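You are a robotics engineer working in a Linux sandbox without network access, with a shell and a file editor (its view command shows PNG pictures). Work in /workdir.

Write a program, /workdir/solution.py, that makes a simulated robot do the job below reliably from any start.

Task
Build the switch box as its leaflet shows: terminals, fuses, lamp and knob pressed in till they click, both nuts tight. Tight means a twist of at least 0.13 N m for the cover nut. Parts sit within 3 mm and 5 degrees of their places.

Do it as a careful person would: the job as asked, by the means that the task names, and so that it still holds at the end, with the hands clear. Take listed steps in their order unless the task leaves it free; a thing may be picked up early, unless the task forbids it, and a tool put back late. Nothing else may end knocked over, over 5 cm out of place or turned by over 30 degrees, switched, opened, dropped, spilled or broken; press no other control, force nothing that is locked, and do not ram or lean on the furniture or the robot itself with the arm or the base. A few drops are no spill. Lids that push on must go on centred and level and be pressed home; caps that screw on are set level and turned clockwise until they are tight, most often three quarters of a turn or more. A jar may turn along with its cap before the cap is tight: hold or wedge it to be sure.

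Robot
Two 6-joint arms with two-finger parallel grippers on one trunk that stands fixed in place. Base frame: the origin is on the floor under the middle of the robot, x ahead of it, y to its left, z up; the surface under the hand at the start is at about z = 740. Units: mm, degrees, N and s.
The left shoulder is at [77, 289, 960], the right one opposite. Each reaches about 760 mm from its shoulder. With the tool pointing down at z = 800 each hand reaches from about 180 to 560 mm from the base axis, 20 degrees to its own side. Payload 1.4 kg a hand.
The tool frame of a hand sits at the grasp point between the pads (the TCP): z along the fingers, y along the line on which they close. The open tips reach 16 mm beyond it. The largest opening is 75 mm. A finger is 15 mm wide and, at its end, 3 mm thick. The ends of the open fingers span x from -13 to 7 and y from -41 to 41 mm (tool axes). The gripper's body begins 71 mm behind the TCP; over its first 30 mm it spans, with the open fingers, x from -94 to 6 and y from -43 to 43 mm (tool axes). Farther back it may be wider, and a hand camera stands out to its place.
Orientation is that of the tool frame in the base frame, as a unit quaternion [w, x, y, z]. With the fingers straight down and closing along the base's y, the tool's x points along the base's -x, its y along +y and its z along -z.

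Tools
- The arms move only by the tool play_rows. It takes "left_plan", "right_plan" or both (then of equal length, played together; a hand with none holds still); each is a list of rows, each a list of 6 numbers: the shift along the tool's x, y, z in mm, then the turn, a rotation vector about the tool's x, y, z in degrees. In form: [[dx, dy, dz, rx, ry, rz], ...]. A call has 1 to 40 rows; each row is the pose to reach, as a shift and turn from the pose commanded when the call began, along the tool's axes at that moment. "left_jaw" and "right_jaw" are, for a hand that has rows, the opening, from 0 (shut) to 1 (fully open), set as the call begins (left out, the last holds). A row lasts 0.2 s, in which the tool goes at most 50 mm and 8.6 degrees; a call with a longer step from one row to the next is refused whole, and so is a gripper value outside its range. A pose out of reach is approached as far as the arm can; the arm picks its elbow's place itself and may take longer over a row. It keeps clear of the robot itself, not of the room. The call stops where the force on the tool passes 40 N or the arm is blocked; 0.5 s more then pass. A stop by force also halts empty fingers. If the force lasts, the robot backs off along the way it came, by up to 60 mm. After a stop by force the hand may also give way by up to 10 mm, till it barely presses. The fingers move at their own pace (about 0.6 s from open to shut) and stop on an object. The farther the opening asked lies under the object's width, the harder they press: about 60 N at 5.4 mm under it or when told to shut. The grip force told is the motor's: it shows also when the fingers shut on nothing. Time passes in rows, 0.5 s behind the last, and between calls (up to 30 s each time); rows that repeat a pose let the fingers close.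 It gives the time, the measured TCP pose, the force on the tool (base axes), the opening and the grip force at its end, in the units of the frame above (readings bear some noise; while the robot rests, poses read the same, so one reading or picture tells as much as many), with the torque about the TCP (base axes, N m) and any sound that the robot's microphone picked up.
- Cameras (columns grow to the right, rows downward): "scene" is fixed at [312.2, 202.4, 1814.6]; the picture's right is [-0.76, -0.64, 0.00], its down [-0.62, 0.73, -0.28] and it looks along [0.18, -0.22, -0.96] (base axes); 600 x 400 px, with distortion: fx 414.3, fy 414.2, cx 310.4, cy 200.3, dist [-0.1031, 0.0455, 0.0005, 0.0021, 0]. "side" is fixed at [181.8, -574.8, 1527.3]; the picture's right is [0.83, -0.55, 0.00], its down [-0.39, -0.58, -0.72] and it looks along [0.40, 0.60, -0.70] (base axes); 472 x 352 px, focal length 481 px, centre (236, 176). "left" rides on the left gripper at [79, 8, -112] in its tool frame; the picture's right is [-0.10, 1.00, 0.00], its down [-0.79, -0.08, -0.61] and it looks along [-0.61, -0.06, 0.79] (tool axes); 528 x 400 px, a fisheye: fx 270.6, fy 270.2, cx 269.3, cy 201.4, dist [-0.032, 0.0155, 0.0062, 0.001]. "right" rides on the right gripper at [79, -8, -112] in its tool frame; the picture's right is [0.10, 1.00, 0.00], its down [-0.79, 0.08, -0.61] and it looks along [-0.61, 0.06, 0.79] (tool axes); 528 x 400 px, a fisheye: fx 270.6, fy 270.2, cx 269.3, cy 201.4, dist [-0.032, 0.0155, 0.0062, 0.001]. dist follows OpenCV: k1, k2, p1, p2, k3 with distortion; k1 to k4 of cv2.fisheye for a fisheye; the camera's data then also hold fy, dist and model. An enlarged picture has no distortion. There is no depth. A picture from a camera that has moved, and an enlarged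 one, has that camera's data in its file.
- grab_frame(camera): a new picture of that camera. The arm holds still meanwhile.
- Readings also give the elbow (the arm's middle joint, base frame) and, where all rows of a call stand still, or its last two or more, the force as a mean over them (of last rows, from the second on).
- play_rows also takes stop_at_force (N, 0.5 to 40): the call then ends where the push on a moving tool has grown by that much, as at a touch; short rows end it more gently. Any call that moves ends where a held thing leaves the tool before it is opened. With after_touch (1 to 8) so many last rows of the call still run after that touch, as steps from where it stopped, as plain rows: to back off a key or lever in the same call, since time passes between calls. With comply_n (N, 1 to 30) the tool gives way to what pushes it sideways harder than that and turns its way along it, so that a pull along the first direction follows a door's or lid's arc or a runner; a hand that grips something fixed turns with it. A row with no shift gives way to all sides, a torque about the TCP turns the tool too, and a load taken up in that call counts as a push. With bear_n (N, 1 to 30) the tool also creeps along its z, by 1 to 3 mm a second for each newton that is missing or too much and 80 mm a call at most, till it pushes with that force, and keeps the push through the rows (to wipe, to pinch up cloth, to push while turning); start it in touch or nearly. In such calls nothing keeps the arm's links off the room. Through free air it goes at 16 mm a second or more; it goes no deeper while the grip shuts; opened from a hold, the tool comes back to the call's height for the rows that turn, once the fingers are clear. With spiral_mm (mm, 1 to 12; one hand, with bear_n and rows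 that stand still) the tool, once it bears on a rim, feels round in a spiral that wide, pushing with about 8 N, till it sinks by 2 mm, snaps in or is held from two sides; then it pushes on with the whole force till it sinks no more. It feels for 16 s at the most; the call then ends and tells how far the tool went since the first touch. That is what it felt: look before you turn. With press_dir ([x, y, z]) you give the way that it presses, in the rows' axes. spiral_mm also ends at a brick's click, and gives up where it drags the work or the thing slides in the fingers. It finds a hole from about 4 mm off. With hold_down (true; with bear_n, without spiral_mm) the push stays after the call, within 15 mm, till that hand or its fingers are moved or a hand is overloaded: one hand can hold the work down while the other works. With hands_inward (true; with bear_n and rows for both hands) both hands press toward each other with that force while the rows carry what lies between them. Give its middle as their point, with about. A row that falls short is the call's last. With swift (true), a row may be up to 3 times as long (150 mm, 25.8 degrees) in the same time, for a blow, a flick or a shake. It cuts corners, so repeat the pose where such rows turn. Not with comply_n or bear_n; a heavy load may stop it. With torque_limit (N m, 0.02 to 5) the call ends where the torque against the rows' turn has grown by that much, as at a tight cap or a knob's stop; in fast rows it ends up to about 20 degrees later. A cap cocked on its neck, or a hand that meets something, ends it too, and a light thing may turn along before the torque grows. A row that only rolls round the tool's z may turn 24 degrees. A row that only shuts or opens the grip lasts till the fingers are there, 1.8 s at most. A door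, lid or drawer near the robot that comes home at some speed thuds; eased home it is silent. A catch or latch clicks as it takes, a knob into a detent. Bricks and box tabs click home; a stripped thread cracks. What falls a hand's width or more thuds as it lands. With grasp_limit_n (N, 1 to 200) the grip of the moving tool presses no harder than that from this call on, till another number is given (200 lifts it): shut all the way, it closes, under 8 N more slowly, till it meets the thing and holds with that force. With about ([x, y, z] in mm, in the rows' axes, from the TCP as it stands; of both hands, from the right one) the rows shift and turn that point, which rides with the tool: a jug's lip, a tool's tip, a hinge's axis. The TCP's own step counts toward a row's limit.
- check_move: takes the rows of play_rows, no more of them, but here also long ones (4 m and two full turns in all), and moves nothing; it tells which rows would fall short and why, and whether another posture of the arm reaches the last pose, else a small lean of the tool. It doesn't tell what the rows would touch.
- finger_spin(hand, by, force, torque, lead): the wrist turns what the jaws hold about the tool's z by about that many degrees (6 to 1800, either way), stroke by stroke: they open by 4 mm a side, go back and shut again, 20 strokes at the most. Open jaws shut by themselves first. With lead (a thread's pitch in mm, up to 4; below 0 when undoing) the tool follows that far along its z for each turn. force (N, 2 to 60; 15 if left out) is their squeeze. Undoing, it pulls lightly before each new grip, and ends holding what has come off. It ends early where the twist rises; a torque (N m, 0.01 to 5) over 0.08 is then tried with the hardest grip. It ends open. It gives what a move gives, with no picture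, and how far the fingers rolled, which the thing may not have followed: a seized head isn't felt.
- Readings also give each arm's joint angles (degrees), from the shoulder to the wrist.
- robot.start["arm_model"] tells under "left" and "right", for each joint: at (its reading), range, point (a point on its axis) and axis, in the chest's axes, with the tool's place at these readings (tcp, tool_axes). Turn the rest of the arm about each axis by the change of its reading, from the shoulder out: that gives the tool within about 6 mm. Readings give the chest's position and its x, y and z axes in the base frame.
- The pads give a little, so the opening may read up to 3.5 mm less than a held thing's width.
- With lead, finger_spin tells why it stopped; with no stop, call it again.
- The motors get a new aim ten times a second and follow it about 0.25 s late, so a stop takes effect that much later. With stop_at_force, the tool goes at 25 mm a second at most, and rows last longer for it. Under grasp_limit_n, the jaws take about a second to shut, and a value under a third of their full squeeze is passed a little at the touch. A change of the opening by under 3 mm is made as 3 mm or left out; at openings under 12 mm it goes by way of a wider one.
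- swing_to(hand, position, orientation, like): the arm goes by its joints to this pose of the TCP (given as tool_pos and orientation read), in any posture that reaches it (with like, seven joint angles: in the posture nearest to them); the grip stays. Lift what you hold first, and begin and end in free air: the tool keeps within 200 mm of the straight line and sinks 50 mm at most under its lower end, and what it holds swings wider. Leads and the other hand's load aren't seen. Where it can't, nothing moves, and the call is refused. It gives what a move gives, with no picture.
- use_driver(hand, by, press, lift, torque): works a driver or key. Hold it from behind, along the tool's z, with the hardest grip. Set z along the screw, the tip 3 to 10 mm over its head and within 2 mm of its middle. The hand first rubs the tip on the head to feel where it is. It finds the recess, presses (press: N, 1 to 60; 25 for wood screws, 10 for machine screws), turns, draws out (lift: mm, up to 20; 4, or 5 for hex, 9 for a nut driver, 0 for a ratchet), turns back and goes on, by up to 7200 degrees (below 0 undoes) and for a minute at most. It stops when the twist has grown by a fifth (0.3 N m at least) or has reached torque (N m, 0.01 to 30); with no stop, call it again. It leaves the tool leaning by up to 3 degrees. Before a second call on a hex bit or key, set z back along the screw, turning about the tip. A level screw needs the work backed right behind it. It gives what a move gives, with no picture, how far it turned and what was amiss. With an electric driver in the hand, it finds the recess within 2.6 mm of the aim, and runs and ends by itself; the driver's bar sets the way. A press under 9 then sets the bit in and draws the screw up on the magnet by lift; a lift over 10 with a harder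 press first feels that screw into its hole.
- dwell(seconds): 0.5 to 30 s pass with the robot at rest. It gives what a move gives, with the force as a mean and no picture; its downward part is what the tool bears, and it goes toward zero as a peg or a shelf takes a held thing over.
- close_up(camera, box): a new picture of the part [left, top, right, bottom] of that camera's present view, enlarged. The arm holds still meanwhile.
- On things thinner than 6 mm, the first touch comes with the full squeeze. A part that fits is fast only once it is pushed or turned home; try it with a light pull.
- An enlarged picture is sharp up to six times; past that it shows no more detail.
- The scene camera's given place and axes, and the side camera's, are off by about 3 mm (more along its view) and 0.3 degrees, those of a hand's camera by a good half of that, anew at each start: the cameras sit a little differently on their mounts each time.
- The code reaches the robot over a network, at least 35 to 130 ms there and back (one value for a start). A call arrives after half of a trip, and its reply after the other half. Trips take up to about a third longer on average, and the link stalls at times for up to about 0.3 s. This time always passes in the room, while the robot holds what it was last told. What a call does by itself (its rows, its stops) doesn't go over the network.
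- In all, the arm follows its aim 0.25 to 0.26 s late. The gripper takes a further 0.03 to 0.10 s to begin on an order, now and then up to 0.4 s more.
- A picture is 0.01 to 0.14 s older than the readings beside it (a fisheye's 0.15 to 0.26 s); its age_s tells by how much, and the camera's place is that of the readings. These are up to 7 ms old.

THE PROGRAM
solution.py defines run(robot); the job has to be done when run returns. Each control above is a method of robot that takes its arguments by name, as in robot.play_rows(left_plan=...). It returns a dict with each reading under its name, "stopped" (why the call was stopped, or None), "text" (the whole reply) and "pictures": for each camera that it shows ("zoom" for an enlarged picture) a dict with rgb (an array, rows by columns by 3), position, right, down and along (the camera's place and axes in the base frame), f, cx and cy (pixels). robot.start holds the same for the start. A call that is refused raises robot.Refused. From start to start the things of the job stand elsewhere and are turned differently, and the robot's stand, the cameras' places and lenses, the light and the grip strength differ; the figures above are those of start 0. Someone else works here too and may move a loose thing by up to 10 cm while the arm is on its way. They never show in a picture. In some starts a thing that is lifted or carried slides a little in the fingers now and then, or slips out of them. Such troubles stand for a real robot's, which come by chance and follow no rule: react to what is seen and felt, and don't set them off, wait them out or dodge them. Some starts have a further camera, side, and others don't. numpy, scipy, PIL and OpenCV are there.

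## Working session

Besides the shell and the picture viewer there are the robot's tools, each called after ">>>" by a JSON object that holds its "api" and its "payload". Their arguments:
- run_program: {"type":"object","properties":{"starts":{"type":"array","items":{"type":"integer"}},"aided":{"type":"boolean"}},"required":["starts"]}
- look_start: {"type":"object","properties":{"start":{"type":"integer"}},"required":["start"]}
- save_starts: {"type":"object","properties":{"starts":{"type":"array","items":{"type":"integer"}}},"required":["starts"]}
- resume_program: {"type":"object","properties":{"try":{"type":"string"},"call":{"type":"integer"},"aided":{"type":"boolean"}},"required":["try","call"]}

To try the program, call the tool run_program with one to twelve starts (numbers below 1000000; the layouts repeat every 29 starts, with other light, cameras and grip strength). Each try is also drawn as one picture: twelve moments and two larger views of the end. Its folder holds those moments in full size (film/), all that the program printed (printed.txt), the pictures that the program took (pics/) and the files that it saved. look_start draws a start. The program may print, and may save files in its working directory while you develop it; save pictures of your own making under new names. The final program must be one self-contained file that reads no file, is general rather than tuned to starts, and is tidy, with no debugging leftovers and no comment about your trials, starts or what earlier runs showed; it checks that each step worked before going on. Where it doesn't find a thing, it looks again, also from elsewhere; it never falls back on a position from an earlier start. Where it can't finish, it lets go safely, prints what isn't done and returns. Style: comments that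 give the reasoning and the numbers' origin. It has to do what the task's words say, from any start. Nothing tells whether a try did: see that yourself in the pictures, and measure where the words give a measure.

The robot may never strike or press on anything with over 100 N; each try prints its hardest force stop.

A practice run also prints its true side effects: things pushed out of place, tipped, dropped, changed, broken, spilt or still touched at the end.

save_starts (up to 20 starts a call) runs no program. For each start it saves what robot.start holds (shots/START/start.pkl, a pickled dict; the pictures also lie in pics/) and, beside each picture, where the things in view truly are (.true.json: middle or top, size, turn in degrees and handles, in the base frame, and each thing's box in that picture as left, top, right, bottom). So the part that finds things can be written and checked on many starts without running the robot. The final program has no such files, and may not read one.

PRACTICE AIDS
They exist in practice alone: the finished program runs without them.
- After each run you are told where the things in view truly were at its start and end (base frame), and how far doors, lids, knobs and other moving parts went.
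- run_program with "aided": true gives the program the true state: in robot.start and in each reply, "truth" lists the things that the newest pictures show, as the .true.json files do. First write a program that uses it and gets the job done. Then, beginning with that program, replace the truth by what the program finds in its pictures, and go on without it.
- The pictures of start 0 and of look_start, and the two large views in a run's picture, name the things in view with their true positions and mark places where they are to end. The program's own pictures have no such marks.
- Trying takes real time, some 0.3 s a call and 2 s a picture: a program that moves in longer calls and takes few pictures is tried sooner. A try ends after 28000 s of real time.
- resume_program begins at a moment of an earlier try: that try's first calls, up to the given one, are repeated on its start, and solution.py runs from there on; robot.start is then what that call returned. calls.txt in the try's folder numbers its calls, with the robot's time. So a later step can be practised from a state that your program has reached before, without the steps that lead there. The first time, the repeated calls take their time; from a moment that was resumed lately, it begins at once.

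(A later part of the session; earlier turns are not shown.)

```bash
cd /workdir; cat lib/arm.py lib/geometry.py
```

```text
from vision import *

# ----------------------------------------------------------------------------------------------------
# An arm: moving its soft, sticky joints, and knowing where its tool truly is
# ----------------------------------------------------------------------------------------------------

# These were measured on the arms. A sliding joint trails its aim by LEAD (rows: going down, going up),
# and by LAG seconds of its speed; a joint at rest starts only when the aim leads by KICK more, and it
# comes to rest within about SCATTER of where it should.
LEAD = np.array([[-0.33, -1.45, -0.85, -0.75, -0.68, -0.55], [0.3, 1.15, 0.6, 0.7, 0.65, 0.55]])
KICK = np.array([0.03, 0.35, 0.25, 0.15, 0.2, 0.15])
SCATTER = np.array([0.09, 0.2, 0.25, 0.18, 0.1, 0.1])
LAG = np.array([0, 0, 0, 0.13, 0.13, 0.1])
STIFFNESS = np.array([80, 78, 76, 10, 10, 10.0])        # N m a radian
FLEX = 0.13                                             # mm that the tool seems to sink for each N it pushes
BACKLASH = 0.17                                         # play between a motor and its link, to each side
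ROW_TIME, ROW_SHIFT, ROW_TURN, MOST_ROWS = 0.2, 48.0, 8.3, 40
FULL_OPENING = 75.0

# How the true tool differs from the readings: each unknown's usual value and its deviation, as measured on the arms.
UNKNOWNS = {'offset': ([0] * 6, [3.0] * 6),             # of the joints' zeros
            'sag': ([0, 0.04, 0.06, 0.33, 0.88, 0], [0.01, 0.05, 0.06, 0.15, 0.25, 0.01]),      # for each N m of weight
            'slack': ([-0.2, -0.1, -0.04, -0.04, -0.1, -0.07], [0.08, 0.06, 0.06, 0.06, 0.1, 0.1]),
            'stand': ([0, 0, 0, 0, -1, 0], [20, 20, 20, 0.3, 0.5, 0.15]),       # against the box as first seen
            'local': ([0] * 6, [0.5, 0.5, 0.5, 0.1, 0.1, 0.1]),                 # what is left; it fades as the arm moves
            'mount': ([0] * 6, [1.8, 1.8, 3, 0.25, 0.2, 0.2])}                  # of the camera on the gripper
OFFSET, SAG, SLACK, STAND, LOCAL, MOUNT = (slice(6 * i, 6 * i + 6) for i in range(6))
USUAL, DEVIATION = np.hstack([np.array(pair, float) for pair in UNKNOWNS.values()])


class Blocked(Exception):
    """The robot stopped a move by itself."""


def read_pose(reply, hand):
    w, x, y, z = reply[hand + '_orientation']
    return frame(Rotation.from_quat([x, y, z, w]).as_matrix(), reply[hand + '_tool_pos'])


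class Arm:
    def __init__(self, robot, hand):
        self.robot, self.hand = robot, hand
        self.lens = robot.start['pictures'][hand]
        self.mount = inv(read_pose(robot.start, hand)) @ camera_frame(self.lens)
        self.lead = LEAD.copy()
        self.x, self.P = USUAL.copy(), np.diag(DEVIATION ** 2)
        self.q, self.slack, self.sounds, self.load = None, np.zeros(6), [], (0, None)
        self.take(robot.start)
        self.aim, self.aim_known = self.q.copy(), False
        # The errors add up so that, in the first posture, the fingertips are within some 5 mm of where they are read.
        H = self.slopes(lambda x: self.tool(x=x)[:3, 3])
        gain = self.P @ H.T @ np.linalg.inv(H @ self.P @ H.T + 5 ** 2 * np.eye(3))
        self.x, self.P = self.x + gain @ (fk(hand, self.q) - self.tool())[:3, 3], self.P - gain @ H @ self.P

    # Readings

    def take(self, reply):
        """Takes in a reply's readings. The joints are read to 0.1 degrees; the tool's place is finer."""
        j, m = reply[self.hand + '_joint angles'], SIDE[self.hand]
        q = np.array([-m * j[0], j[1], j[3], j[4], m * (j[5] - 90), m * j[6]])
        J = jacobian(self.hand, q)[:3]
        q = q + J.T @ np.linalg.solve(J @ J.T + 9 * np.eye(3), reply[self.hand + '_tool_pos'] - fk(self.hand, q)[:3, 3])
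        if self.q is not None:
            self.slack = np.clip(self.slack + (q - self.q) / BACKLASH, -1, 1)
            kept = np.exp(-norm(jacobian(self.hand, q) @ (q - self.q) * [1, 1, 1, 4, 4, 4]) / 250)
            self.x[LOCAL] *= kept
            self.P[LOCAL] *= kept
            self.P[:, LOCAL] *= kept
            self.P[LOCAL, LOCAL] += np.diag((1 - kept ** 2) * DEVIATION[LOCAL] ** 2)
        self.q, self.reply = q, reply
        self.opening, self.squeeze = reply[self.hand + '_gripper_width'], reply[self.hand + '_gripper_force']
        self.force, self.torque = np.array(reply[self.hand + '_force']), np.array(reply[self.hand + '_wrist_torque'])
        self.sounds += [line for line in reply['text'].splitlines() if line.startswith('heard')]

    def errors(self, q, x):
        return x[OFFSET] + x[SAG] * weight_torques(self.hand, q) + x[SLACK] * self.slack

    def tool(self, q=None, x=None):
        """The true pose of the tool at the joint readings q."""
        q, x = self.q if q is None else q, self.x if x is None else x
        return self.stand(x) @ fk(self.hand, q + self.errors(q, x)) @ twist(x[LOCAL])

    def stand(self, x):
        return shift(x[STAND][:3]) @ turn(x[STAND][3:], BASE[self.hand])

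    def camera(self, q=None, x=None):
        return self.tool(q, x) @ self.mount @ twist((self.x if x is None else x)[MOUNT])

    def joints(self, T):
        """The joint readings at which the tool truly is at T. For an array of poses the sag is taken as now."""
        q = ik(self.hand, inv(self.stand(self.x)) @ T @ inv(twist(self.x[LOCAL])))
        return q - self.errors(q - self.errors(q, self.x) if q.ndim == 1 else self.q, self.x)

    def slopes(self, function):
        """How a function of the unknowns changes with each of them."""
        here = function(self.x)
        return np.array([(function(self.x + 0.01 * e) - here) / 0.01 for e in np.eye(len(self.x))]).T

    def room(self, T):
        """The joints' room at the tool poses T. The elbow may truly be straighter than it reads."""
        return np.minimum(joint_room(self.joints(T)), joint_room(ik(self.hand, T) * [0, 0, 1, 0, 0, 0]))

    def lifted(self, T, height):
        """The pose so high over T, leaning outward by as much as it takes to keep the joints' room."""
        axis = unit(np.cross(T[:3, 3] - BASE[self.hand], Z))
        poses = shift(Z * height) @ np.array([turn(axis * lean, T[:3, 3]) for lean in np.linspace(0, height / 8, 8)]) @ T
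        return poses[np.minimum(self.room(poses), min(self.room(T), 8)).argmax()]

    # Seeing

    def look(self, points, margin=0):
        """An enlarged picture that shows these points, and spans at least `margin` pixels to each side."""
        box = zoom_box(self.lens, apply(inv(self.camera()), points), margin)
        picture = self.robot.close_up(camera=self.hand, box=box)['pictures']['zoom']
        return View(picture, self.camera(), [(gripper_shape(round(self.opening)), self.tool(), 1.5)])

    def learn(self, view, shape, T, on_hand=False, play=0.15):
        """Corrects the arm's errors by a shape whose pose is known, in the room or on the hand (a Kalman step).

        The shape may have so many mm of `play` on the level. Returns the pose that it is seen in, if it is."""
        def seen(x):
            return inv(self.mount @ twist(x[MOUNT]) if on_hand else self.camera(x=x)) @ T
        back, before = inv(seen(self.x)), self.x.copy()
        H = self.slopes(lambda x: untwist(back @ seen(x)))
        spread = H @ self.P @ H.T + np.diag([play, play, 0.15, 0.06, 0.06, 0.4 * play]) ** 2
        prior = view.T @ seen(self.x)
        doubt = 2.5 * np.sqrt(np.diag(spread))
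        reach, swivel = norm(doubt[:3]) * view.f / norm(seen(self.x)[:3, 3]), int(doubt[3:].max() / 2)
        starts = search(view, shape, prior, min(reach, 130), 2 * np.arange(-swivel, swivel + 1), 4) if reach > 12 else [prior]
        fit = max((Fit([view], shape, start, spread, prior=prior) for start in starts), key=lambda f: f.found)
        trace('learn', self.hand, len(starts), fit.count, fit.found, fit.strain, fit.change, view=view, items=[(shape, fit.T)])
        if fit.found < 0.45 or fit.count < 40 or fit.strain > 60:
            return None
        gain = self.P @ H.T @ np.linalg.inv(spread)
        for _ in range(3):
            self.x = before + gain @ (fit.change - untwist(back @ seen(self.x)) + H @ (self.x - before))
        self.P -= gain @ (spread - fit.spread) @ gain.T
        return self.camera() @ inv(view.T) @ fit.T

    # Moving

    def play(self, aims, opening=None, **options):
        """Plays a list of joint aims as rows, splitting steps that are too long for a row."""
        poses = [fk(self.hand, self.aim)]
        for a, b in zip([self.aim, *aims], aims):
            step = untwist(inv(poses[-1]) @ fk(self.hand, b))
            n = int(1.05 * max(norm(step[:3]) / ROW_SHIFT, norm(step[3:]) / ROW_TURN) / (3 if 'swift' in options else 1)) + 1
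            poses += [fk(self.hand, a + (b - a) * (i + 1) / n) for i in range(n)]
        if opening is not None:
            options[self.hand + '_jaw'] = float(np.clip(opening / FULL_OPENING, 0, 1))
        self.aim = np.array(aims[-1])
        while len(poses) > 1:
            # A call's rows turn by less than half a turn, so that their rotation vectors run on smoothly.
            rows = (untwist(inv(poses[0]) @ T) for T in poses[1:1 + MOST_ROWS])
            rows = [row.tolist() for row in itertools.takewhile(lambda row: norm(row[3:]) < 155, rows)]
            poses = poses[len(rows):]
            self.take(self.robot.play_rows(**{self.hand + '_plan': rows}, **options))
            trace('    play', self.hand[0], len(rows), self.q, self.aim - self.q, self.force, self.opening, self.reply['stopped'] or '')
            if self.reply['stopped']:
                self.aim, self.aim_known = self.q.copy(), False
                raise Blocked(self.reply['stopped'])

    def swing(self, q):
        """A move by the robot's own planner, after which the aim is known exactly."""
        T = fk(self.hand, q)
        x, y, z, w = Rotation.from_matrix(T[:3, :3]).as_quat()
        self.take(self.robot.swing_to(hand=self.hand, position=T[:3, 3].tolist(), orientation=[w, x, y, z]))
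        self.aim, self.aim_known = np.array(q), not self.reply['stopped']

    def bearing(self, q):
        """How far the joints' aims have to lead to bear the load in the hand."""
        weight, middle = self.load
        return self.loading(Z * weight, middle, q=q) if weight else np.zeros(6)

    def leading(self, path):
        """The aims that take the joints along a path (a point a row), with friction, lag and load allowed for."""
        lead = np.clip(self.aim - self.q - self.bearing(self.q), *self.lead)
        aims, last, sense = [], self.q, np.zeros(6)
        for q in path:
            moves = np.abs(q - last) > 0.08
            now = np.where(moves, np.sign(q - last), sense)
            lead = np.where(moves, np.where(q > last, *self.lead[::-1]), lead)
            aims.append(np.where(moves, q, last) + lead + moves * (q - last) * LAG / ROW_TIME
                        + (now != sense) * now * KICK / 2 + self.bearing(q))
            last, sense = np.where(moves, q, last), now
        return aims

    def follow(self, path, opening=None, rests=3, **options):
        """Goes along a path of joint readings. Three rows of rest let the arm stand still in the next picture."""
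        before, path = self.q, list(path) + [path[-1]] * rests
        self.play(self.leading(path), opening, **options)
        # A joint that has slid some way shows its friction.
        lead, slid = self.aim - self.q - self.bearing(self.q), self.q - before
        for k, sense in enumerate((-1, 1)):
            shows = (sense * slid > 2) & (np.abs(lead - self.lead[k]) < 0.6) & (rests == 3)
            self.lead[k] += 0.12 * shows * (lead - self.lead[k])
        trace('  lead', np.where(np.abs(slid) > 2, lead, np.nan), self.load[0])

    def line(self, T, speed=40.0):
        """The path that takes the tool straight to T, at `speed` mm a second and slower toward its end."""
        here = self.tool()
        step = untwist(inv(here) @ T)
        n = int(max(norm(step[:3]), 5 * norm(step[3:])) / speed / ROW_TIME * 1.3) + 1
        return [self.joints(between(here, T, np.sin(np.pi / 2 * (i + 1) / n))) for i in range(n)]

    def go(self, T, speed=40.0, opening=None, rests=3):
        self.follow(self.line(T, speed), opening, rests)

    def miss(self, T, point=(0, 0, 0)):
        """What is missing till the tool is at T: the shift of a point of it and the turn, in the base's axes."""
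        here = self.tool()
        return np.r_[apply(T, point) - apply(here, point), rvec(T @ inv(here))]

    def settle(self, T, point=(0, 0, 0), within=(0.7, 2.0, 1.2, 1.2), tries=5):
        """Trims the tool's pose till a point of it is `within` T: sideways, in height, in lean and in turn.

        A joint lands only roughly where it is sent, so each trim moves just those joints that gain by it.
        The sideways miss is taken as it will be once the shoulder has made up for the miss in height.
        Returns the miss that is left, in multiples of `within`."""
        for attempt in range(tries + 1):
            J = jacobian(self.hand, self.q, point)
            measure = np.eye(6)
            measure[:2, 2] = -J[:2, 1] / J[2, 1]
            measure /= np.array(within)[[0, 0, 1, 2, 2, 3], None]
            miss = measure @ self.miss(T, point)
            trace('  settle', attempt, miss)
            worst = max(norm(miss[:2]), abs(miss[2]), norm(miss[3:5]), abs(miss[5]))
            if worst < 1 + 0.08 * attempt or attempt == tries:
                return worst
            best = (np.inf, None)
            for used in np.array(list(itertools.product((0, 1), repeat=6))[1:]):
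                A = measure @ J * used
                step = np.linalg.solve(A.T @ A + 0.15 * np.eye(6), A.T @ miss)
                left = norm(miss - A @ step) ** 2 + ((A * SCATTER) ** 2).sum()
                best = min(best, (left, step), key=lambda option: option[0])
            step = best[1]
            aim = self.slack_aim() + step + np.sign(step) * self.friction()
            self.play([aim + np.sign(step) * KICK, aim, aim])

    def slack_aim(self):
        """The aim at which no joint strains against its friction, so that none creeps."""
        return self.q + self.lead.mean(axis=0) + self.bearing(self.q)

    def friction(self):
        return np.ptp(self.lead, axis=0) / 2

    def raised(self, T, point, height):
        """The pose from which the shoulder alone lowers a point of the tool by `height` to where it is at T."""
        q = self.joints(T)
        return self.tool(q + np.eye(6)[1] * height / jacobian(self.hand, q, point)[2, 1])

    def lowering(self, height, point):
        """Aims that lower a point of the tool by the shoulder alone: the other joints stick, and add no error."""
        step = -height / jacobian(self.hand, self.q, point)[2, 1]
        return [self.slack_aim() + np.eye(6)[1] * (self.friction() + share * step) for share in (0.5, 0.8, 1, 1, 1)]

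    def loading(self, force, point=(0, 0, 0), torque=(0, 0, 0), q=None):
        """How far the joints' aims have to lead for the tool to push with `force` at a point and to twist."""
        J = jacobian(self.hand, self.q if q is None else q, point)
        return np.degrees((np.degrees(J[:3]).T @ force / 1000 + J[3:].T @ torque) / STIFFNESS)

    def pressing(self, T, point, force):
        """The aim at which the tool, being at T, pushes down through one of its points with `force`."""
        return self.slack_aim() + self.joints(T) - self.q + self.loading(-Z * force, point) + np.eye(6)[1] * self.friction()

    def ramp(self, aim, rows):
        self.play([*np.linspace(self.aim, aim, rows + 1)[1:], aim])

    def jaws(self, opening, **options):
        self.play([self.aim], opening, **options)
import functools
import heapq
import itertools

import cv2
import numpy as np
from scipy.spatial import ConvexHull, cKDTree
from scipy.spatial.transform import Rotation
from tracing import trace, checkpoint

# ----------------------------------------------------------------------------------------------------
# Geometry. Poses are 4 x 4 matrices, lengths are in mm and angles in degrees.
# ----------------------------------------------------------------------------------------------------

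X, Y, Z = np.eye(3)


def rot(vector):
    """The rotation matrix of a rotation vector."""
    return cv2.Rodrigues(np.radians(np.asarray(vector, float)))[0]


def rvec(R):
    return Rotation.from_matrix(R[:3, :3]).as_rotvec(degrees=True)


def frame(R=np.eye(3), p=(0, 0, 0)):
    T = np.eye(4)
    T[:3, :3], T[:3, 3] = R, p
    return T


def shift(p):
    return frame(p=p)


def turn(vector, about=(0, 0, 0)):
    R = rot(vector)
    return frame(R, about - R @ about)


def inv(T):
    return frame(T[:3, :3].T, -T[:3, :3].T @ T[:3, 3])


def apply(T, points):
    return np.asarray(points, float) @ T[:3, :3].T + T[:3, 3]


def twist(v):
    """A pose from a shift and a rotation vector."""
    return frame(rot(v[3:]), v[:3])


def untwist(T):
    return np.r_[T[:3, 3], rvec(T)]


def norm(v):
    return np.linalg.norm(v, axis=-1)


def unit(v):
    v = np.asarray(v, float)
    return v / np.maximum(norm(v), 1e-9)[..., None]


def angle(a, b):
    return np.degrees(np.arccos(np.clip(unit(a) @ unit(b), -1, 1)))


def between(A, B, share):
    return frame(A[:3, :3] @ rot(share * rvec(inv(A) @ B)), A[:3, 3] + share * (B - A)[:3, 3])


def rectangle(x0, x1, y0, y1, cut=0.0):
    """The outline of a rectangle, its corners cut off by `cut`."""
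    if not cut:
        return [(x0, y0), (x1, y0), (x1, y1), (x0, y1)]
    return [(x0 + cut, y0), (x1 - cut, y0), (x1, y0 + cut), (x1, y1 - cut),
            (x1 - cut, y1), (x0 + cut, y1), (x0, y1 - cut), (x0, y0 + cut)]


# ----------------------------------------------------------------------------------------------------
# Kinematics, with the link lengths of robot.start["arm_model"]. The joints are taken as azimuth,
# shoulder, elbow, wrist pitch, wrist yaw and roll, with the same signs for both arms.
# ----------------------------------------------------------------------------------------------------

SIDE = {'left': 1, 'right': -1}
BASE = {hand: np.array([60.0, 300.0 * side, 960.0]) for hand, side in SIDE.items()}
SHOULDER_OUT, UPPER_ARM, FOREARM, WRIST = 20.0, 264.0, np.array([245.0, 0.0, 60.0]), 74.0
TCP = np.array([44.0, 0.0, 166.3])             # from the wrist's middle, in the tool's axes
DOWN = np.diag([-1.0, 1.0, -1.0])              # the tool's axes with the fingers straight down
# The arm model's ranges, cut to the room ahead. The arm is straight at an elbow of 14 and stops following at 27.
JOINT_LOW = np.array([-100, -60, 27, -88, -88, -118.0])
JOINT_HIGH = np.array([100, 110, 158, 88, 88, 118.0])


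def chain(hand, q):
    """The tool's pose, and a point on each joint's axis with that axis."""
    R = rot(Z * q[0])
    points, axes = [BASE[hand]], [Z]
    for link, bend in ((X * SHOULDER_OUT, q[1]), (Z * UPPER_ARM, q[2] - 90), (FOREARM, q[3] - 90)):
        points.append(points[-1] + R @ link)
        axes.append(R[:, 1])
        R = R @ rot(Y * bend)
    points += [points[-1] - R[:, 2] * WRIST] * 2
    axes.append(R[:, 0])
    R = R @ rot(X * q[4])
    axes.append(R[:, 2])
    R = R @ rot(Z * q[5]) @ DOWN
    return frame(R, points[-1] + R @ TCP), np.array(points), np.array(axes)


def fk(hand, q):
    return chain(hand, q)[0]


def jacobian(hand, q, point=(0, 0, 0)):
    """Shift of a point of the tool and turn of the tool, in the base's axes, for a degree of each joint."""
    T, points, axes = chain(hand, q)
    return np.vstack([np.radians(np.cross(axes, apply(T, point) - points)).T, axes.T])


def ik(hand, T):
    """The joints for one tool pose or an array of them. Out of reach, the elbow comes out straight."""
    R = T[..., :3, :3]
    wrist = T[..., :3, 3] - R @ TCP - BASE[hand]
    azimuth = np.arctan2(wrist[..., 1], wrist[..., 0])
    c, s = np.cos(azimuth)[..., None], np.sin(azimuth)[..., None]
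    R = R @ DOWN
    out, across = c * R[..., 0, :] + s * R[..., 1, :], c * R[..., 1, :] - s * R[..., 0, :]
    pitch = np.arctan2(out[..., 2], R[..., 2, 2])
    x = norm(wrist[..., :2]) - SHOULDER_OUT + WRIST * np.sin(pitch)
    z = wrist[..., 2] + WRIST * np.cos(pitch)
    fore = norm(FOREARM)
    bend = np.arccos(np.clip((x * x + z * z - UPPER_ARM ** 2 - fore ** 2) / (2 * UPPER_ARM * fore), -1, 1))
    shoulder = np.arctan2(x, z) - np.arctan2(fore * np.sin(bend), UPPER_ARM + fore * np.cos(bend))
    elbow = bend + np.arctan2(FOREARM[2], FOREARM[0])
    yaw, roll = np.arcsin(np.clip(-across[..., 2], -1, 1)), np.arctan2(across[..., 0], across[..., 1])
    return np.degrees(np.stack([azimuth, shoulder, elbow, np.pi + pitch - shoulder - elbow, yaw, roll], axis=-1))


def joint_room(q):
    """How far the nearest joint is from its limit. Near straight, the elbow's degrees are worth less."""
    return np.minimum((q - JOINT_LOW) * [1, 1, 0.3, 1, 1, 1], JOINT_HIGH - q).min(axis=-1)


def pointing(p, yaw=0.0, lean=0.0):
    """A tool pose: fingers down, then leaning away from the robot and turned about the vertical."""
    return frame(rot(Z * yaw) @ rot(-Y * lean) @ DOWN, p)


def weight_torques(hand, q):
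    """Rough torques (N m) of the links' weights on the joints; only their pattern matters."""
    T, points, axes = chain(hand, q)
    masses = np.array([0, 1.2, 1.0, 0.45, 0.4, 0.7])
    middles = np.vstack([(points[:5] + points[1:]) / 2, points[5] + T[:3, 2] * 75])
    return np.array([np.cross(masses[j:] @ (middles[j:] - points[j]), -Z * 9.81e-3) @ axes[j] for j in range(6)])


def adjoint(T):
    """Takes a twist in the frame T into the frame that T is given in."""
    R = T[:3, :3]
    return np.block([[R, np.radians(np.cross(T[:3, 3], R.T)).T], [np.zeros((3, 3)), R]])


def spread_in(T, deviations):
    """The covariance, in a part's frame, of a twist with these deviations in the frame T (given in the part's)."""
    return adjoint(T) @ np.diag(np.square(deviations)) @ adjoint(T).T
```

```bash
cd /workdir; cat lib/finding.py lib/vision.py
```

```text
from things import *

# ----------------------------------------------------------------------------------------------------
# Finding the things
# ----------------------------------------------------------------------------------------------------

# Colours are taken as logarithms against the board's, which takes out the light. Hues: red and blue over green.
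# A shaded face is lit by the wood round it, so each hue is taken as the way from two thirds of it to the whole.
HUES = {'wood': (0, 0), 'plain': (-0.19, 0.18), 'blue': (-0.54, 0.61), 'green': (-0.73, -0.34),
        'brass': (-0.02, -0.45), 'red': (1.08, -0.07)}
TABLE_COLOUR = np.array([0.25, 0.27, 0.18])
# Plain things differ in their level of green: black is -0.3 (0.1 where it gleams), a grey terminal 0.4, a fuse 0.77.
BLACK_BELOW, DARK_BELOW, PALE_ABOVE, FUSE_ABOVE = -0.55, 0.22, -0.15, 0.58


def outlines(view, shape, T, tone=None):
    """The outlines of a shape's solids in a view; with a tone, of those that have it (pale, if not painted)."""
    return [cv2.convexHull(view.project(apply(T, hull)).astype(np.float32))[:, 0]
            for k, hull in enumerate(shape.hulls) if tone in (None, shape.tones.get(k, 'pale'))]


def fill(image, polygons, value, rim=0):
    for polygon in polygons:
        polygon = np.int32(np.clip(polygon, -1e4, 1e4) * 16)
        cv2.fillConvexPoly(image, polygon, value, shift=4)
        if rim:
            cv2.polylines(image, [polygon], True, value, 2 * rim, shift=4)
    return image


def on_level(view, uv, z):
    """The point at the height z that shows at a pixel."""
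    ray = view.rays(uv)[0]
    return view.T[:3, 3] + ray * (z - view.T[2, 3]) / min(ray[2], -0.01)


def along_sight(view, T, z):
    """T, shifted along the line of sight till its origin is at the height z."""
    return frame(T[:3, :3], on_level(view, view.project(T[:3, 3]), z))


def level_spread(T, aside, up, tilt, yaw):
    """The covariance of the pose T from its deviations in the room's axes."""
    return spread_in(frame(T[:3, :3].T), (aside, aside, up, tilt, tilt, yaw))


def locate(view, shape, T, reach, rise=0.05):
    """The best fit of a large thing that stands level, within `reach` mm of T and turned any way."""
    pixels, best = reach * view.f / norm(T[:3, 3] - view.T[:3, 3]), None
    for yaw in sorted(range(-87, 91, 3), key=abs):
        for S in search(view, shape, T @ turn(Z * yaw), pixels, count=2):
            start = along_sight(view, frame(T[:3, :3] @ rot(Z * yaw), S[:3, 3]), T[2, 3])
            fit = Fit([view], shape, start, (8, 8, rise, 0.02, 0.02, 3), (12, 8, 6, 4, 2.5, 1.5, 1.2))
            best = fit if best is None or fit.found * fit.count > best.found * best.count else best
        if best.found > 0.6:
            break
    return best


class Finder:
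    """Finds loose parts in one view: by colour, then by outline in every way that they may lie, then by edges."""

    def __init__(self, view, bench, parts):
        self.view, self.bench, self.parts, self.sightings = view, bench, list(parts), {}
        view.screens += [(BOX, bench.box, 0.5), (FIXTURES, bench.board, -1.0)]
        log = np.log(cv2.GaussianBlur(view.rgb.astype(np.float32), (0, 0), 1.2) + 10)
        uv = view.grid(30)
        ground = np.array([on_level(view, p, bench.board[2, 3]) for p in uv])
        off_board = (np.abs(apply(inv(bench.board), ground)[:, :2]) > BOARD_HALF).any(axis=1)
        wood = log[uv[:, 1].astype(int), uv[:, 0].astype(int)] - np.outer(off_board, TABLE_COLOUR)
        log -= np.median(wood[view.unscreened(ground) | (np.arange(len(uv)) == 0)], axis=0).astype(np.float32)
        self.level = log[..., 1]
        far = np.array([np.minimum(*((log[..., 0] - self.level - share * red) ** 2
                                     + (log[..., 2] - self.level - share * blue) ** 2 for share in (0.67, 1)))
                        for red, blue in HUES.values()])
        like = np.exp((far.min(axis=0) - far) / 0.008)
        like = dict(zip(HUES, like / like.sum(axis=0)))
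        # The board's sheen is half plain, so the less plain a pixel is, the darker it has to be to count as dark.
        plain = np.minimum((log[..., 2] - log[..., 0]) / np.ptp(HUES['plain']), 1)
        like['dark'] = np.maximum(like['plain'] * (self.level < DARK_BELOW - 0.8 * (1 - plain)), self.level < BLACK_BELOW)
        like['pale'] = like['plain'] * np.clip(0.5 + 2 * (self.level - PALE_ABOVE), 0.3, 1)
        # A pixel votes for a tone (1) or against it (-1); where a known thing has that tone, it says nothing.
        self.votes = {tone: (2 * share - 1) * view.rgb.any(axis=2) for tone, share in like.items()}
        for shape, T, _ in view.screens:
            if shape is not FIXTURES:
                self.strike_out(shape, T)
        for part in bench.parts:
            if part.T is not None and part not in parts:
                self.strike_out(part.kind.shape, part.T)

    def strike_out(self, shape, T):
        """Small parts may still be found on the box and the cover, where those have another tone."""
        if (apply(inv(self.view.T) @ T, shape.corners)[:, 2] > 1).any():
            for tone, votes in self.votes.items():
                fill(votes, outlines(self.view, shape, T, tone if shape in (BOX, COVER.shape) else None), 0, rim=3)

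    def find(self, ghosts=()):
        """Gives the parts their poses, the surest first."""
        while self.parts:
            blobs = {tone: self.blobs(tone) for tone in {part.tone for part in self.parts}}
            options = [(*self.sighting(part, blob), part) for part in self.parts for blob in blobs[part.tone]]
            options = [(worth, score, T, part) for worth, score, T, part in options
                       if score > 0.45 and self.vacant(part, T[:3, 3], ghosts)]
            if not options:
                break
            worth, score, T, part = max(options, key=lambda option: 0.5 * option[0] + option[1])
            trace('found', part.name, worth, score, np.r_[T[:3, 3], T[2, :3]], np.sort([o[1] for o in options if o[3] is part])[-3:])
            part.T = T
            self.strike_out(part.kind.shape, T)
            self.parts.remove(part)

    def vacant(self, part, spot, ghosts):
        """A part lies neither where another does, nor where its kind has proved a ghost, nor behind the board."""
        taken = [other.T[:3, 3] for other in self.bench.parts if other.T is not None]
        taken += [place for kind, place in ghosts if kind is part.kind]
        return all(norm(spot - place) > 9 for place in taken) and apply(inv(self.bench.board), spot)[0] < BOARD_HALF[0] + 35

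    def blobs(self, tone):
        """Boxes round the patches of a tone: left, top, width, height and their area."""
        mask = cv2.morphologyEx(np.uint8(self.votes[tone] > 0.2), cv2.MORPH_OPEN, np.ones((7, 7)))
        return [tuple(blob) for blob in cv2.connectedComponentsWithStats(mask)[2][1:] if blob[4] > 150]

    def sighting(self, part, blob):
        """The pose in which the part explains a blob best: how much speaks for it, how well (0 to 1) it fits, the pose."""
        key = part.kind, part.tone, blob
        if key not in self.sightings:
            self.sightings[key] = max(self.candidates(part, blob), key=lambda option: option[0], default=(0, 0, None))
        return self.sightings[key]

    def ways(self, part, spot):
        """Groups of like poses that a part may have at a spot, with a toll for an unlikely lie, and if they lean."""
        kind, board = part.kind, self.bench.board
        local = apply(inv(board), spot)
        leans = [np.eye(4)] + [turn(np.cross(Z, board[:3, k]) * np.sign(local[k]) * degrees)
                               for k in (0, 1) for degrees in (17, 33) if abs(abs(local[k]) - BOARD_HALF[k] - 5) < 22]
        for (k, lie), lean in itertools.product(enumerate(kind.lies), leans):
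            yaws = np.arange(0, 360 // (len(kind.twins) if abs(lie[2, 2]) > 0.9 else 1), 15)
            for some in np.split(yaws, 4 if len(yaws) == 24 else 1):
                yield 0.02 * k, lean is not leans[0], [shift(spot) @ lean @ turn(Z * yaw) @ lie for yaw in some]
        for T in self.bench.stands(kind):
            if norm((T[:3, 3] - spot)[:2] / [2, 1]) < 15:
                yield -0.15, False, [T @ turn(Z * yaw) for yaw in (-8, 0, 8)]

    def rested(self, part, T):
        """T, shifted along the line of sight till the part rests on what is under it. A slight tilt is dropped."""
        up = part.kind.up(T)
        level = angle(up, Z) < 6
        if level:
            T = frame(rot(np.degrees(np.cross(up, Z))) @ T[:3, :3], T[:3, 3])
        for _ in range(3):
            skin = apply(T, part.kind.shape.skin)
            floor = self.bench.floor(T[None, :3, 3] if level else skin, part)
            T = along_sight(self.view, T, T[2, 3] + np.percentile(floor - skin[:, 2], 100 if level else 97))
        return T

    def unpropped(self, part, T):
        """Whether a part is tilted without bearing on two levels. It may still lean on a neighbour, but seldom does."""
        skin = apply(T, part.kind.shape.skin)
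        floor = self.bench.floor(skin, part)
        return angle(part.kind.up(T), Z) > 3 and np.ptp(floor[skin[:, 2] - floor < (skin[:, 2] - floor).min() + 4.5]) < 5

    def candidates(self, part, blob):
        view, shape = self.view, part.kind.shape
        middle, z = np.add(blob[:2], np.divide(blob[2:4], 2)), self.bench.board[2, 3]
        z = self.bench.floor(on_level(view, middle, z + 10)[None], part)[0]
        spot = on_level(view, middle, z + 10) - 10 * Z
        scale = view.f / max(apply(inv(view.T), spot)[2], 1)       # pixels a mm; the outlines are matched at one a mm
        area = blob[4] / scale ** 2
        if not 60 < area < 3500:
            return
        radius = int(1.3 * part.kind.radius) + 4
        size = (np.divide(blob[2:4], scale) + 2 * radius).astype(int)
        corner = middle - size * scale / 2

        def cut(image):
            warp = np.c_[np.eye(2) * scale, corner]
            return cv2.warpAffine(cv2.blur(image, (round(scale),) * 2), warp, size.tolist(), flags=cv2.WARP_INVERSE_MAP | 1)

        def outline(T, origin, extent):
            return fill(np.zeros(extent[::-1], np.float32), [(p - origin) / scale for p in outlines(view, shape, T)], 1)

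        def match(T):
            template = outline(T, view.project(T[:3, 3]) - radius * scale, (2 * radius,) * 2)
            _, gain, _, at = cv2.minMaxLoc(cv2.matchTemplate(votes, template, cv2.TM_CCORR))
            return gain, frame(T[:3, :3], on_level(view, corner + np.add(at, radius) * scale, T[2, 3]))
        votes = np.max([cut(self.votes[tone]) for tone in {part.tone, *shape.tones.values()}], axis=0)
        matches = [(*max(map(match, poses), key=lambda m: m[0]), toll, leans) for toll, leans, poses in self.ways(part, spot)]
        matches.sort(key=lambda m: -m[0] * (1 - 2 * m[2]))
        matches = matches[:10] + [(gain, T, toll, True) for gain, T, toll, leans in matches[:2] if toll >= 0 and not leans]
        blurs = np.array([2, 1.3, 0.8, 0.6]) * scale ** 0.8 + 0.4
        for gain, T, toll, leans in matches:
            if gain > max(0.7 * matches[0][0], 0.4 * min(area, 400)):
                tilt = 9 if leans else 0.1
                T = self.rested(part, Fit([view], shape, T, level_spread(T, 3, 0.5, tilt, 10), blurs).T)
                fit = Fit([view], shape, T, level_spread(T, 1, 0.1, 0.1, 3), blurs[-2:])
                inside = outline(fit.T, corner, size) > 0
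                filled = votes[inside].sum() / max(inside.sum(), min(area, 1.3 * inside.sum()), 1)
                score = fit.found * (0.5 + 0.5 * filled) + 0.15 * filled
                if part.tone == 'pale' and inside.any():
                    light = np.percentile(cut(self.level)[inside], 70)
                    score -= np.clip((FUSE_ABOVE - light) * (1 if part.kind is FUSE else -1), 0, 0.15)
                worth = fit.evidence(view, 1.6 * scale) / (4 * part.kind.radius) + 0.5 * filled - toll
                worth -= 0.15 * self.unpropped(part, fit.T)
                trace('  cand', part.name, fit.T[:3, 3], fit.T[2, :3], gain, toll, self.unpropped(part, fit.T), fit.found, filled, score, worth)
                yield worth, score, fit.T
from models import *

# ----------------------------------------------------------------------------------------------------
# Fitting shapes to pictures
# ----------------------------------------------------------------------------------------------------


def camera_frame(picture):
    axes = np.array([picture['right'], picture['down'], picture['along']], float).T
    return frame(Rotation.from_matrix(axes).as_matrix(), picture['position'])


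def lens_pixels(picture, points):
    """Where points (camera's frame) show in a camera's whole picture, with its lens's distortion."""
    ray = points[:, :2] / np.maximum(points[:, 2:], 1)
    r = norm(ray)[:, None] + 1e-9
    d = picture.get('dist', np.zeros(4))
    if picture.get('model') == 'fisheye':
        t = np.arctan(r)
        ray = ray * t / r * (1 + d[0] * t ** 2 + d[1] * t ** 4 + d[2] * t ** 6 + d[3] * t ** 8)
    else:
        ray = ray * (1 + d[0] * np.minimum(r, 1) ** 2 + d[1] * np.minimum(r, 1) ** 4)
    return ray * [picture['f'], picture.get('fy', picture['f'])] + [picture['cx'], picture['cy']]


def zoom_box(picture, points, least=0):
    """The part of a camera's picture to enlarge so that it shows the points, if any of them are in view."""
    size = np.array(picture['rgb'].shape[1::-1])
    uv = np.clip(lens_pixels(picture, points), 0, size)
    # An enlarged picture gains detail up to six times.
    form = np.ones(2) if picture.get('model') == 'fisheye' else size / size[0]
    half = np.minimum(form * max((np.ptp(uv, axis=0) / form).max() / 2 + 3, size[0] / 12, least), size / 2)
    middle = np.clip((uv.min(axis=0) + uv.max(axis=0)) / 2, half, size - half)
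    return [int(v) for v in np.r_[middle - half, middle + half]]


def sample(image, uv):
    return cv2.remap(image, np.float32(uv[None]), None, cv2.INTER_LINEAR, borderMode=cv2.BORDER_REPLICATE)[0].astype(float)


class View:
    """An enlarged (so undistorted) picture, its camera's pose, and the things that may hide others in it."""

    def __init__(self, picture, T, screens=()):
        self.rgb, self.T, self.screens = picture['rgb'], T, list(screens)
        self.f, self.centre = picture['f'], np.array([picture['cx'], picture['cy']]) - 0.5
        self.size = np.array(self.rgb.shape[1::-1])
        self.tone = cv2.GaussianBlur(self.rgb.astype(np.float32), (0, 0), 0.8) + 25

    def pixels(self, points):
        """Pixels of points that are given in the camera's frame."""
        return points[..., :2] / np.maximum(points[..., 2:], 1) * self.f + self.centre

    def project(self, points):
        return self.pixels(apply(inv(self.T), points))

    def rays(self, uv):
        return np.c_[(np.atleast_2d(uv) - self.centre) / self.f, np.ones(len(np.atleast_2d(uv)))] @ self.T[:3, :3].T

    def grid(self, n):
        """Pixels that are spread evenly over the picture, n by n."""
        return (np.array(list(np.ndindex(n, n))) + 0.5) / n * self.size

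    def inside(self, uv, rim=3):
        return ((uv >= rim) & (uv <= self.size - 1 - rim)).all(axis=-1)

    def unscreened(self, points):
        """Which points no screen hides."""
        free = np.ones(len(points), bool)
        for shape, place, grow in self.screens:
            back = inv(place)
            free[free] = ~shape.hides(apply(back, points[free]), apply(back, self.T[:3, 3]), grow)
        return free

    def visible(self, shape, T):
        """Points and tangents (shape's frame) of the edges that can be seen with the shape at T."""
        eye = apply(inv(T), self.T[:3, 3])
        points, tangents = shape.edges(eye)
        end_on = np.abs((unit(points - eye) * tangents).sum(axis=1)) > 0.97
        keep = np.flatnonzero(self.inside(self.project(apply(T, points))) & ~end_on)
        keep = keep[~shape.hides(points[keep], eye)]
        keep = keep[self.unscreened(apply(T, points[keep]))]
        return points[keep], tangents[keep]

    def normals(self, points, tangents):
        """Pixels of edge points (camera's frame) and the edges' normals in the picture."""
        uv = self.pixels(points)
        along = unit(self.pixels(points + 0.2 * tangents) - uv)
        return uv, np.c_[-along[:, 1], along[:, 0]]

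    def crossings(self, uv, normal, reach):
        """Edges met within `reach` pixels along each normal: their offsets and their weights (0 to 1)."""
        steps = np.arange(-reach - 2, reach + 3)
        along = np.c_[normal[:, 1], -normal[:, 0]]
        profile = 0
        for side in (-2, 0, 2):
            at = (uv[:, None] + side * along[:, None] + steps[:, None] * normal[:, None]).astype(np.float32)
            profile = profile + cv2.remap(self.tone, at, None, cv2.INTER_LINEAR, borderMode=cv2.BORDER_REPLICATE) / 3
        slope = norm(profile[:, 2:] - profile[:, :-2])
        before, here, after = slope[:, :-2], slope[:, 1:-1], slope[:, 2:]
        peak = (here > before) & (here >= after)
        offset = steps[2:-2] + peak * 0.5 * (before - after) / np.minimum(before - 2 * here + after, -1e-6)
        # An edge is to count alike in light and shade. A step of 8 % is about three times the pictures' grain.
        step = norm((profile[:, 3:-1] - profile[:, 1:-3]) / profile[:, 2:-2])
        return offset, peak * step ** 3 / (step ** 3 + 0.08 ** 3)

    def misses(self, points, tangents, T, blur):
        """Each edge point's miss in pixels, its weight, and its derivative by a twist in the shape's frame.

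        Edges that are found farther off than about `blur` pixels count little."""
        C = inv(self.T) @ T
        seen = apply(C, points)
        uv, normal = self.normals(seen, tangents @ C[:3, :3].T)
        offset, weight = self.crossings(uv, normal, int(2.5 * blur) + 1)
        weight = weight * np.exp(-0.5 * (offset / blur) ** 2)
        miss = (weight * offset).sum(axis=1) / (weight.sum(axis=1) + 1e-6)
        slope = np.c_[normal, -(normal * seen[:, :2]).sum(axis=1) / seen[:, 2]] * self.f / seen[:, 2:] @ C[:3, :3]
        return miss, weight.max(axis=1), np.c_[slope, np.radians(np.cross(points, slope))]


class Fit:
    """A shape moved from T till its edges lie on those of the pictures.

    `spread` is the covariance (or six deviations) of the twist, in the shape's frame, by which the shape may
    differ from `prior`. `found` is the share of its `count` visible edge points that the pictures show."""

    def __init__(self, views, shape, T, spread, blurs=(6, 4, 2.5, 1.5, 1.2), prior=None):
        prior = T if prior is None else prior
        spread = np.asarray(spread, float)
        stiff = np.linalg.inv(spread) if spread.ndim == 2 else np.diag(spread ** -2.0)
        found, self.information = np.zeros(0), np.zeros((6, 6))
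        for blur in blurs:
            seen = [(view, *view.visible(shape, T)) for view in views]
            seen = [s for s in seen if len(s[1]) > 3]
            for _ in range(3 if seen else 0):
                terms = [view.misses(points, tangents, T, blur) for view, points, tangents in seen]
                miss, found, slope = (np.concatenate(x) for x in zip(*terms))
                # Neighbouring points err alike, so each counts as a measure to two blurs only.
                weighted = slope * found[:, None] / (2 * blur) ** 2
                self.information = weighted.T @ slope
                pull = weighted.T @ miss - stiff @ untwist(inv(prior) @ T)
                T = T @ twist(np.linalg.solve(self.information + stiff, pull))
        self.T, self.count, self.found = T, len(found), found.sum() / max(len(found), 1)
        self.shown = found, [apply(T, points) for _, points, _ in seen]
        self.change = untwist(inv(prior) @ T)
        self.strain = float(self.change @ stiff @ self.change)
        self.spread = np.linalg.inv(self.information + stiff)

    def evidence(self, view, cell):
        """The length of edges, in cells of so many pixels, that speak for the fit, less those that speak against it.

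        Edges that fall together in the picture count once."""
        found, points = self.shown
        if not len(points):
            return 0.0
        cells = np.unique(view.project(points[0]) // cell, axis=0, return_inverse=True)[1].ravel()
        return (np.bincount(cells, found) / np.bincount(cells) - 0.35).sum()


def search(view, shape, T, reach, turns=(0,), count=3):
    """Poses of the shape whose edges suit the picture best, up to `reach` pixels aside and turned by `turns`."""
    small = cv2.resize(np.log(view.tone), None, fx=0.5, fy=0.5, interpolation=cv2.INTER_AREA)
    gx, gy = (cv2.Sobel(small, cv2.CV_32F, *d, scale=0.25) for d in ((1, 0), (0, 1)))
    whole = np.sqrt((gx ** 2 + gy ** 2).sum(axis=2))
    n = int(reach / 2)
    maps = []
    for a in np.arange(12) * np.pi / 12:
        across = norm(gx * np.cos(a) + gy * np.sin(a))
        suits = (across / (whole + 1e-6)) ** 8 * whole ** 2 / (whole ** 2 + 0.15 ** 2)
        maps.append(np.pad(cv2.GaussianBlur(suits.astype(np.float32), (0, 0), 1.2), n))
    points, tangents = view.visible(shape, T)
    if len(points) < 4:
        return [T]
    some = slice(None, None, 1 + len(points) // 300)
    middle = apply(inv(view.T) @ T, points.mean(axis=0))
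    results = []
    for degrees in turns:
        C = turn(unit(middle) * degrees) @ inv(view.T) @ T
        uv, normal = view.normals(apply(C, points[some]), tangents[some] @ C[:3, :3].T)
        kind = np.round(np.arctan2(normal[:, 1], normal[:, 0]) * 12 / np.pi).astype(int) % 12
        score = np.zeros((2 * n + 1, 2 * n + 1), np.float32)
        for (u, v), k in zip((uv[view.inside(uv)] / 2).astype(int), kind[view.inside(uv)]):
            score += maps[k][v:v + 2 * n + 1, u:u + 2 * n + 1]
        for v, u in np.argwhere((score == cv2.dilate(score, np.ones((5, 5)))) & (score > 0.7 * score.max())):
            aim = np.r_[(view.pixels(middle) + 2 * np.array([u - n, v - n]) - view.centre) / view.f, 1]
            results.append((score[v, u], view.T @ turn(np.degrees(np.cross(unit(middle), unit(aim)))) @ C))
    results.sort(key=lambda result: -result[0])
    return [pose for _, pose in results[:count]] or [T]


def scene_view(robot, points, zoom, scale):
    """Enlarged scene pictures that cover the points, joined into one view straight down with `scale` pixels a mm."""
    lens = robot.grab_frame(camera='scene')['pictures']['scene']
    size, axes = np.array(lens['rgb'].shape[1::-1]), camera_frame(lens)[:3, :3]
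    T = frame(np.c_[-Y, -X, -Z], lens['position'])
    f = scale * (T[2, 3] - points[:, 2].min())
    seen = apply(inv(T), points)
    uv = seen[:, :2] / seen[:, 2:] * f
    lens_matrix = np.c_[np.eye(3, 2) * f, np.r_[-uv.min(axis=0), 1]]
    rgb = np.zeros((*np.ptp(uv, axis=0).astype(int)[::-1], 3), np.uint8)
    # The tiles overlap by an eighth, since an enlarged picture doesn't bend as the whole one does.
    uv = np.clip(lens_pixels(lens, apply(inv(camera_frame(lens)), points)), 0, size)
    half, pitch = size / zoom / 2, size / zoom * 7 / 8
    for tile in np.unique((uv - uv.min(axis=0)) // pitch, axis=0):
        middle = np.clip(uv.min(axis=0) + (tile + 0.5) * pitch, half, size - half)
        picture = robot.close_up(camera='scene', box=[int(v) for v in np.r_[middle - half, middle + half]])['pictures']['zoom']
        view = View(picture, camera_frame(picture))
        # Each picture has its own exposure; that of the whole one is taken for all.
        some = view.grid(30)
        whole = sample(lens['rgb'], lens_pixels(lens, view.rays(some) @ axes * 1000))
        gain = np.median((whole + 1) / (sample(view.rgb, some) + 1))
        warp = lens_matrix @ T[:3, :3].T @ view.T[:3, :3] @ np.linalg.inv(np.c_[np.eye(3, 2) * view.f, np.r_[view.centre, 1]])
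        cv2.warpPerspective(cv2.convertScaleAbs(view.rgb, alpha=gain), warp, rgb.shape[1::-1], rgb,
                            cv2.INTER_LINEAR, cv2.BORDER_TRANSPARENT)
    return View({'rgb': rgb, 'f': f, 'cx': lens_matrix[0, 2] + 0.5, 'cy': lens_matrix[1, 2] + 0.5}, T)
```

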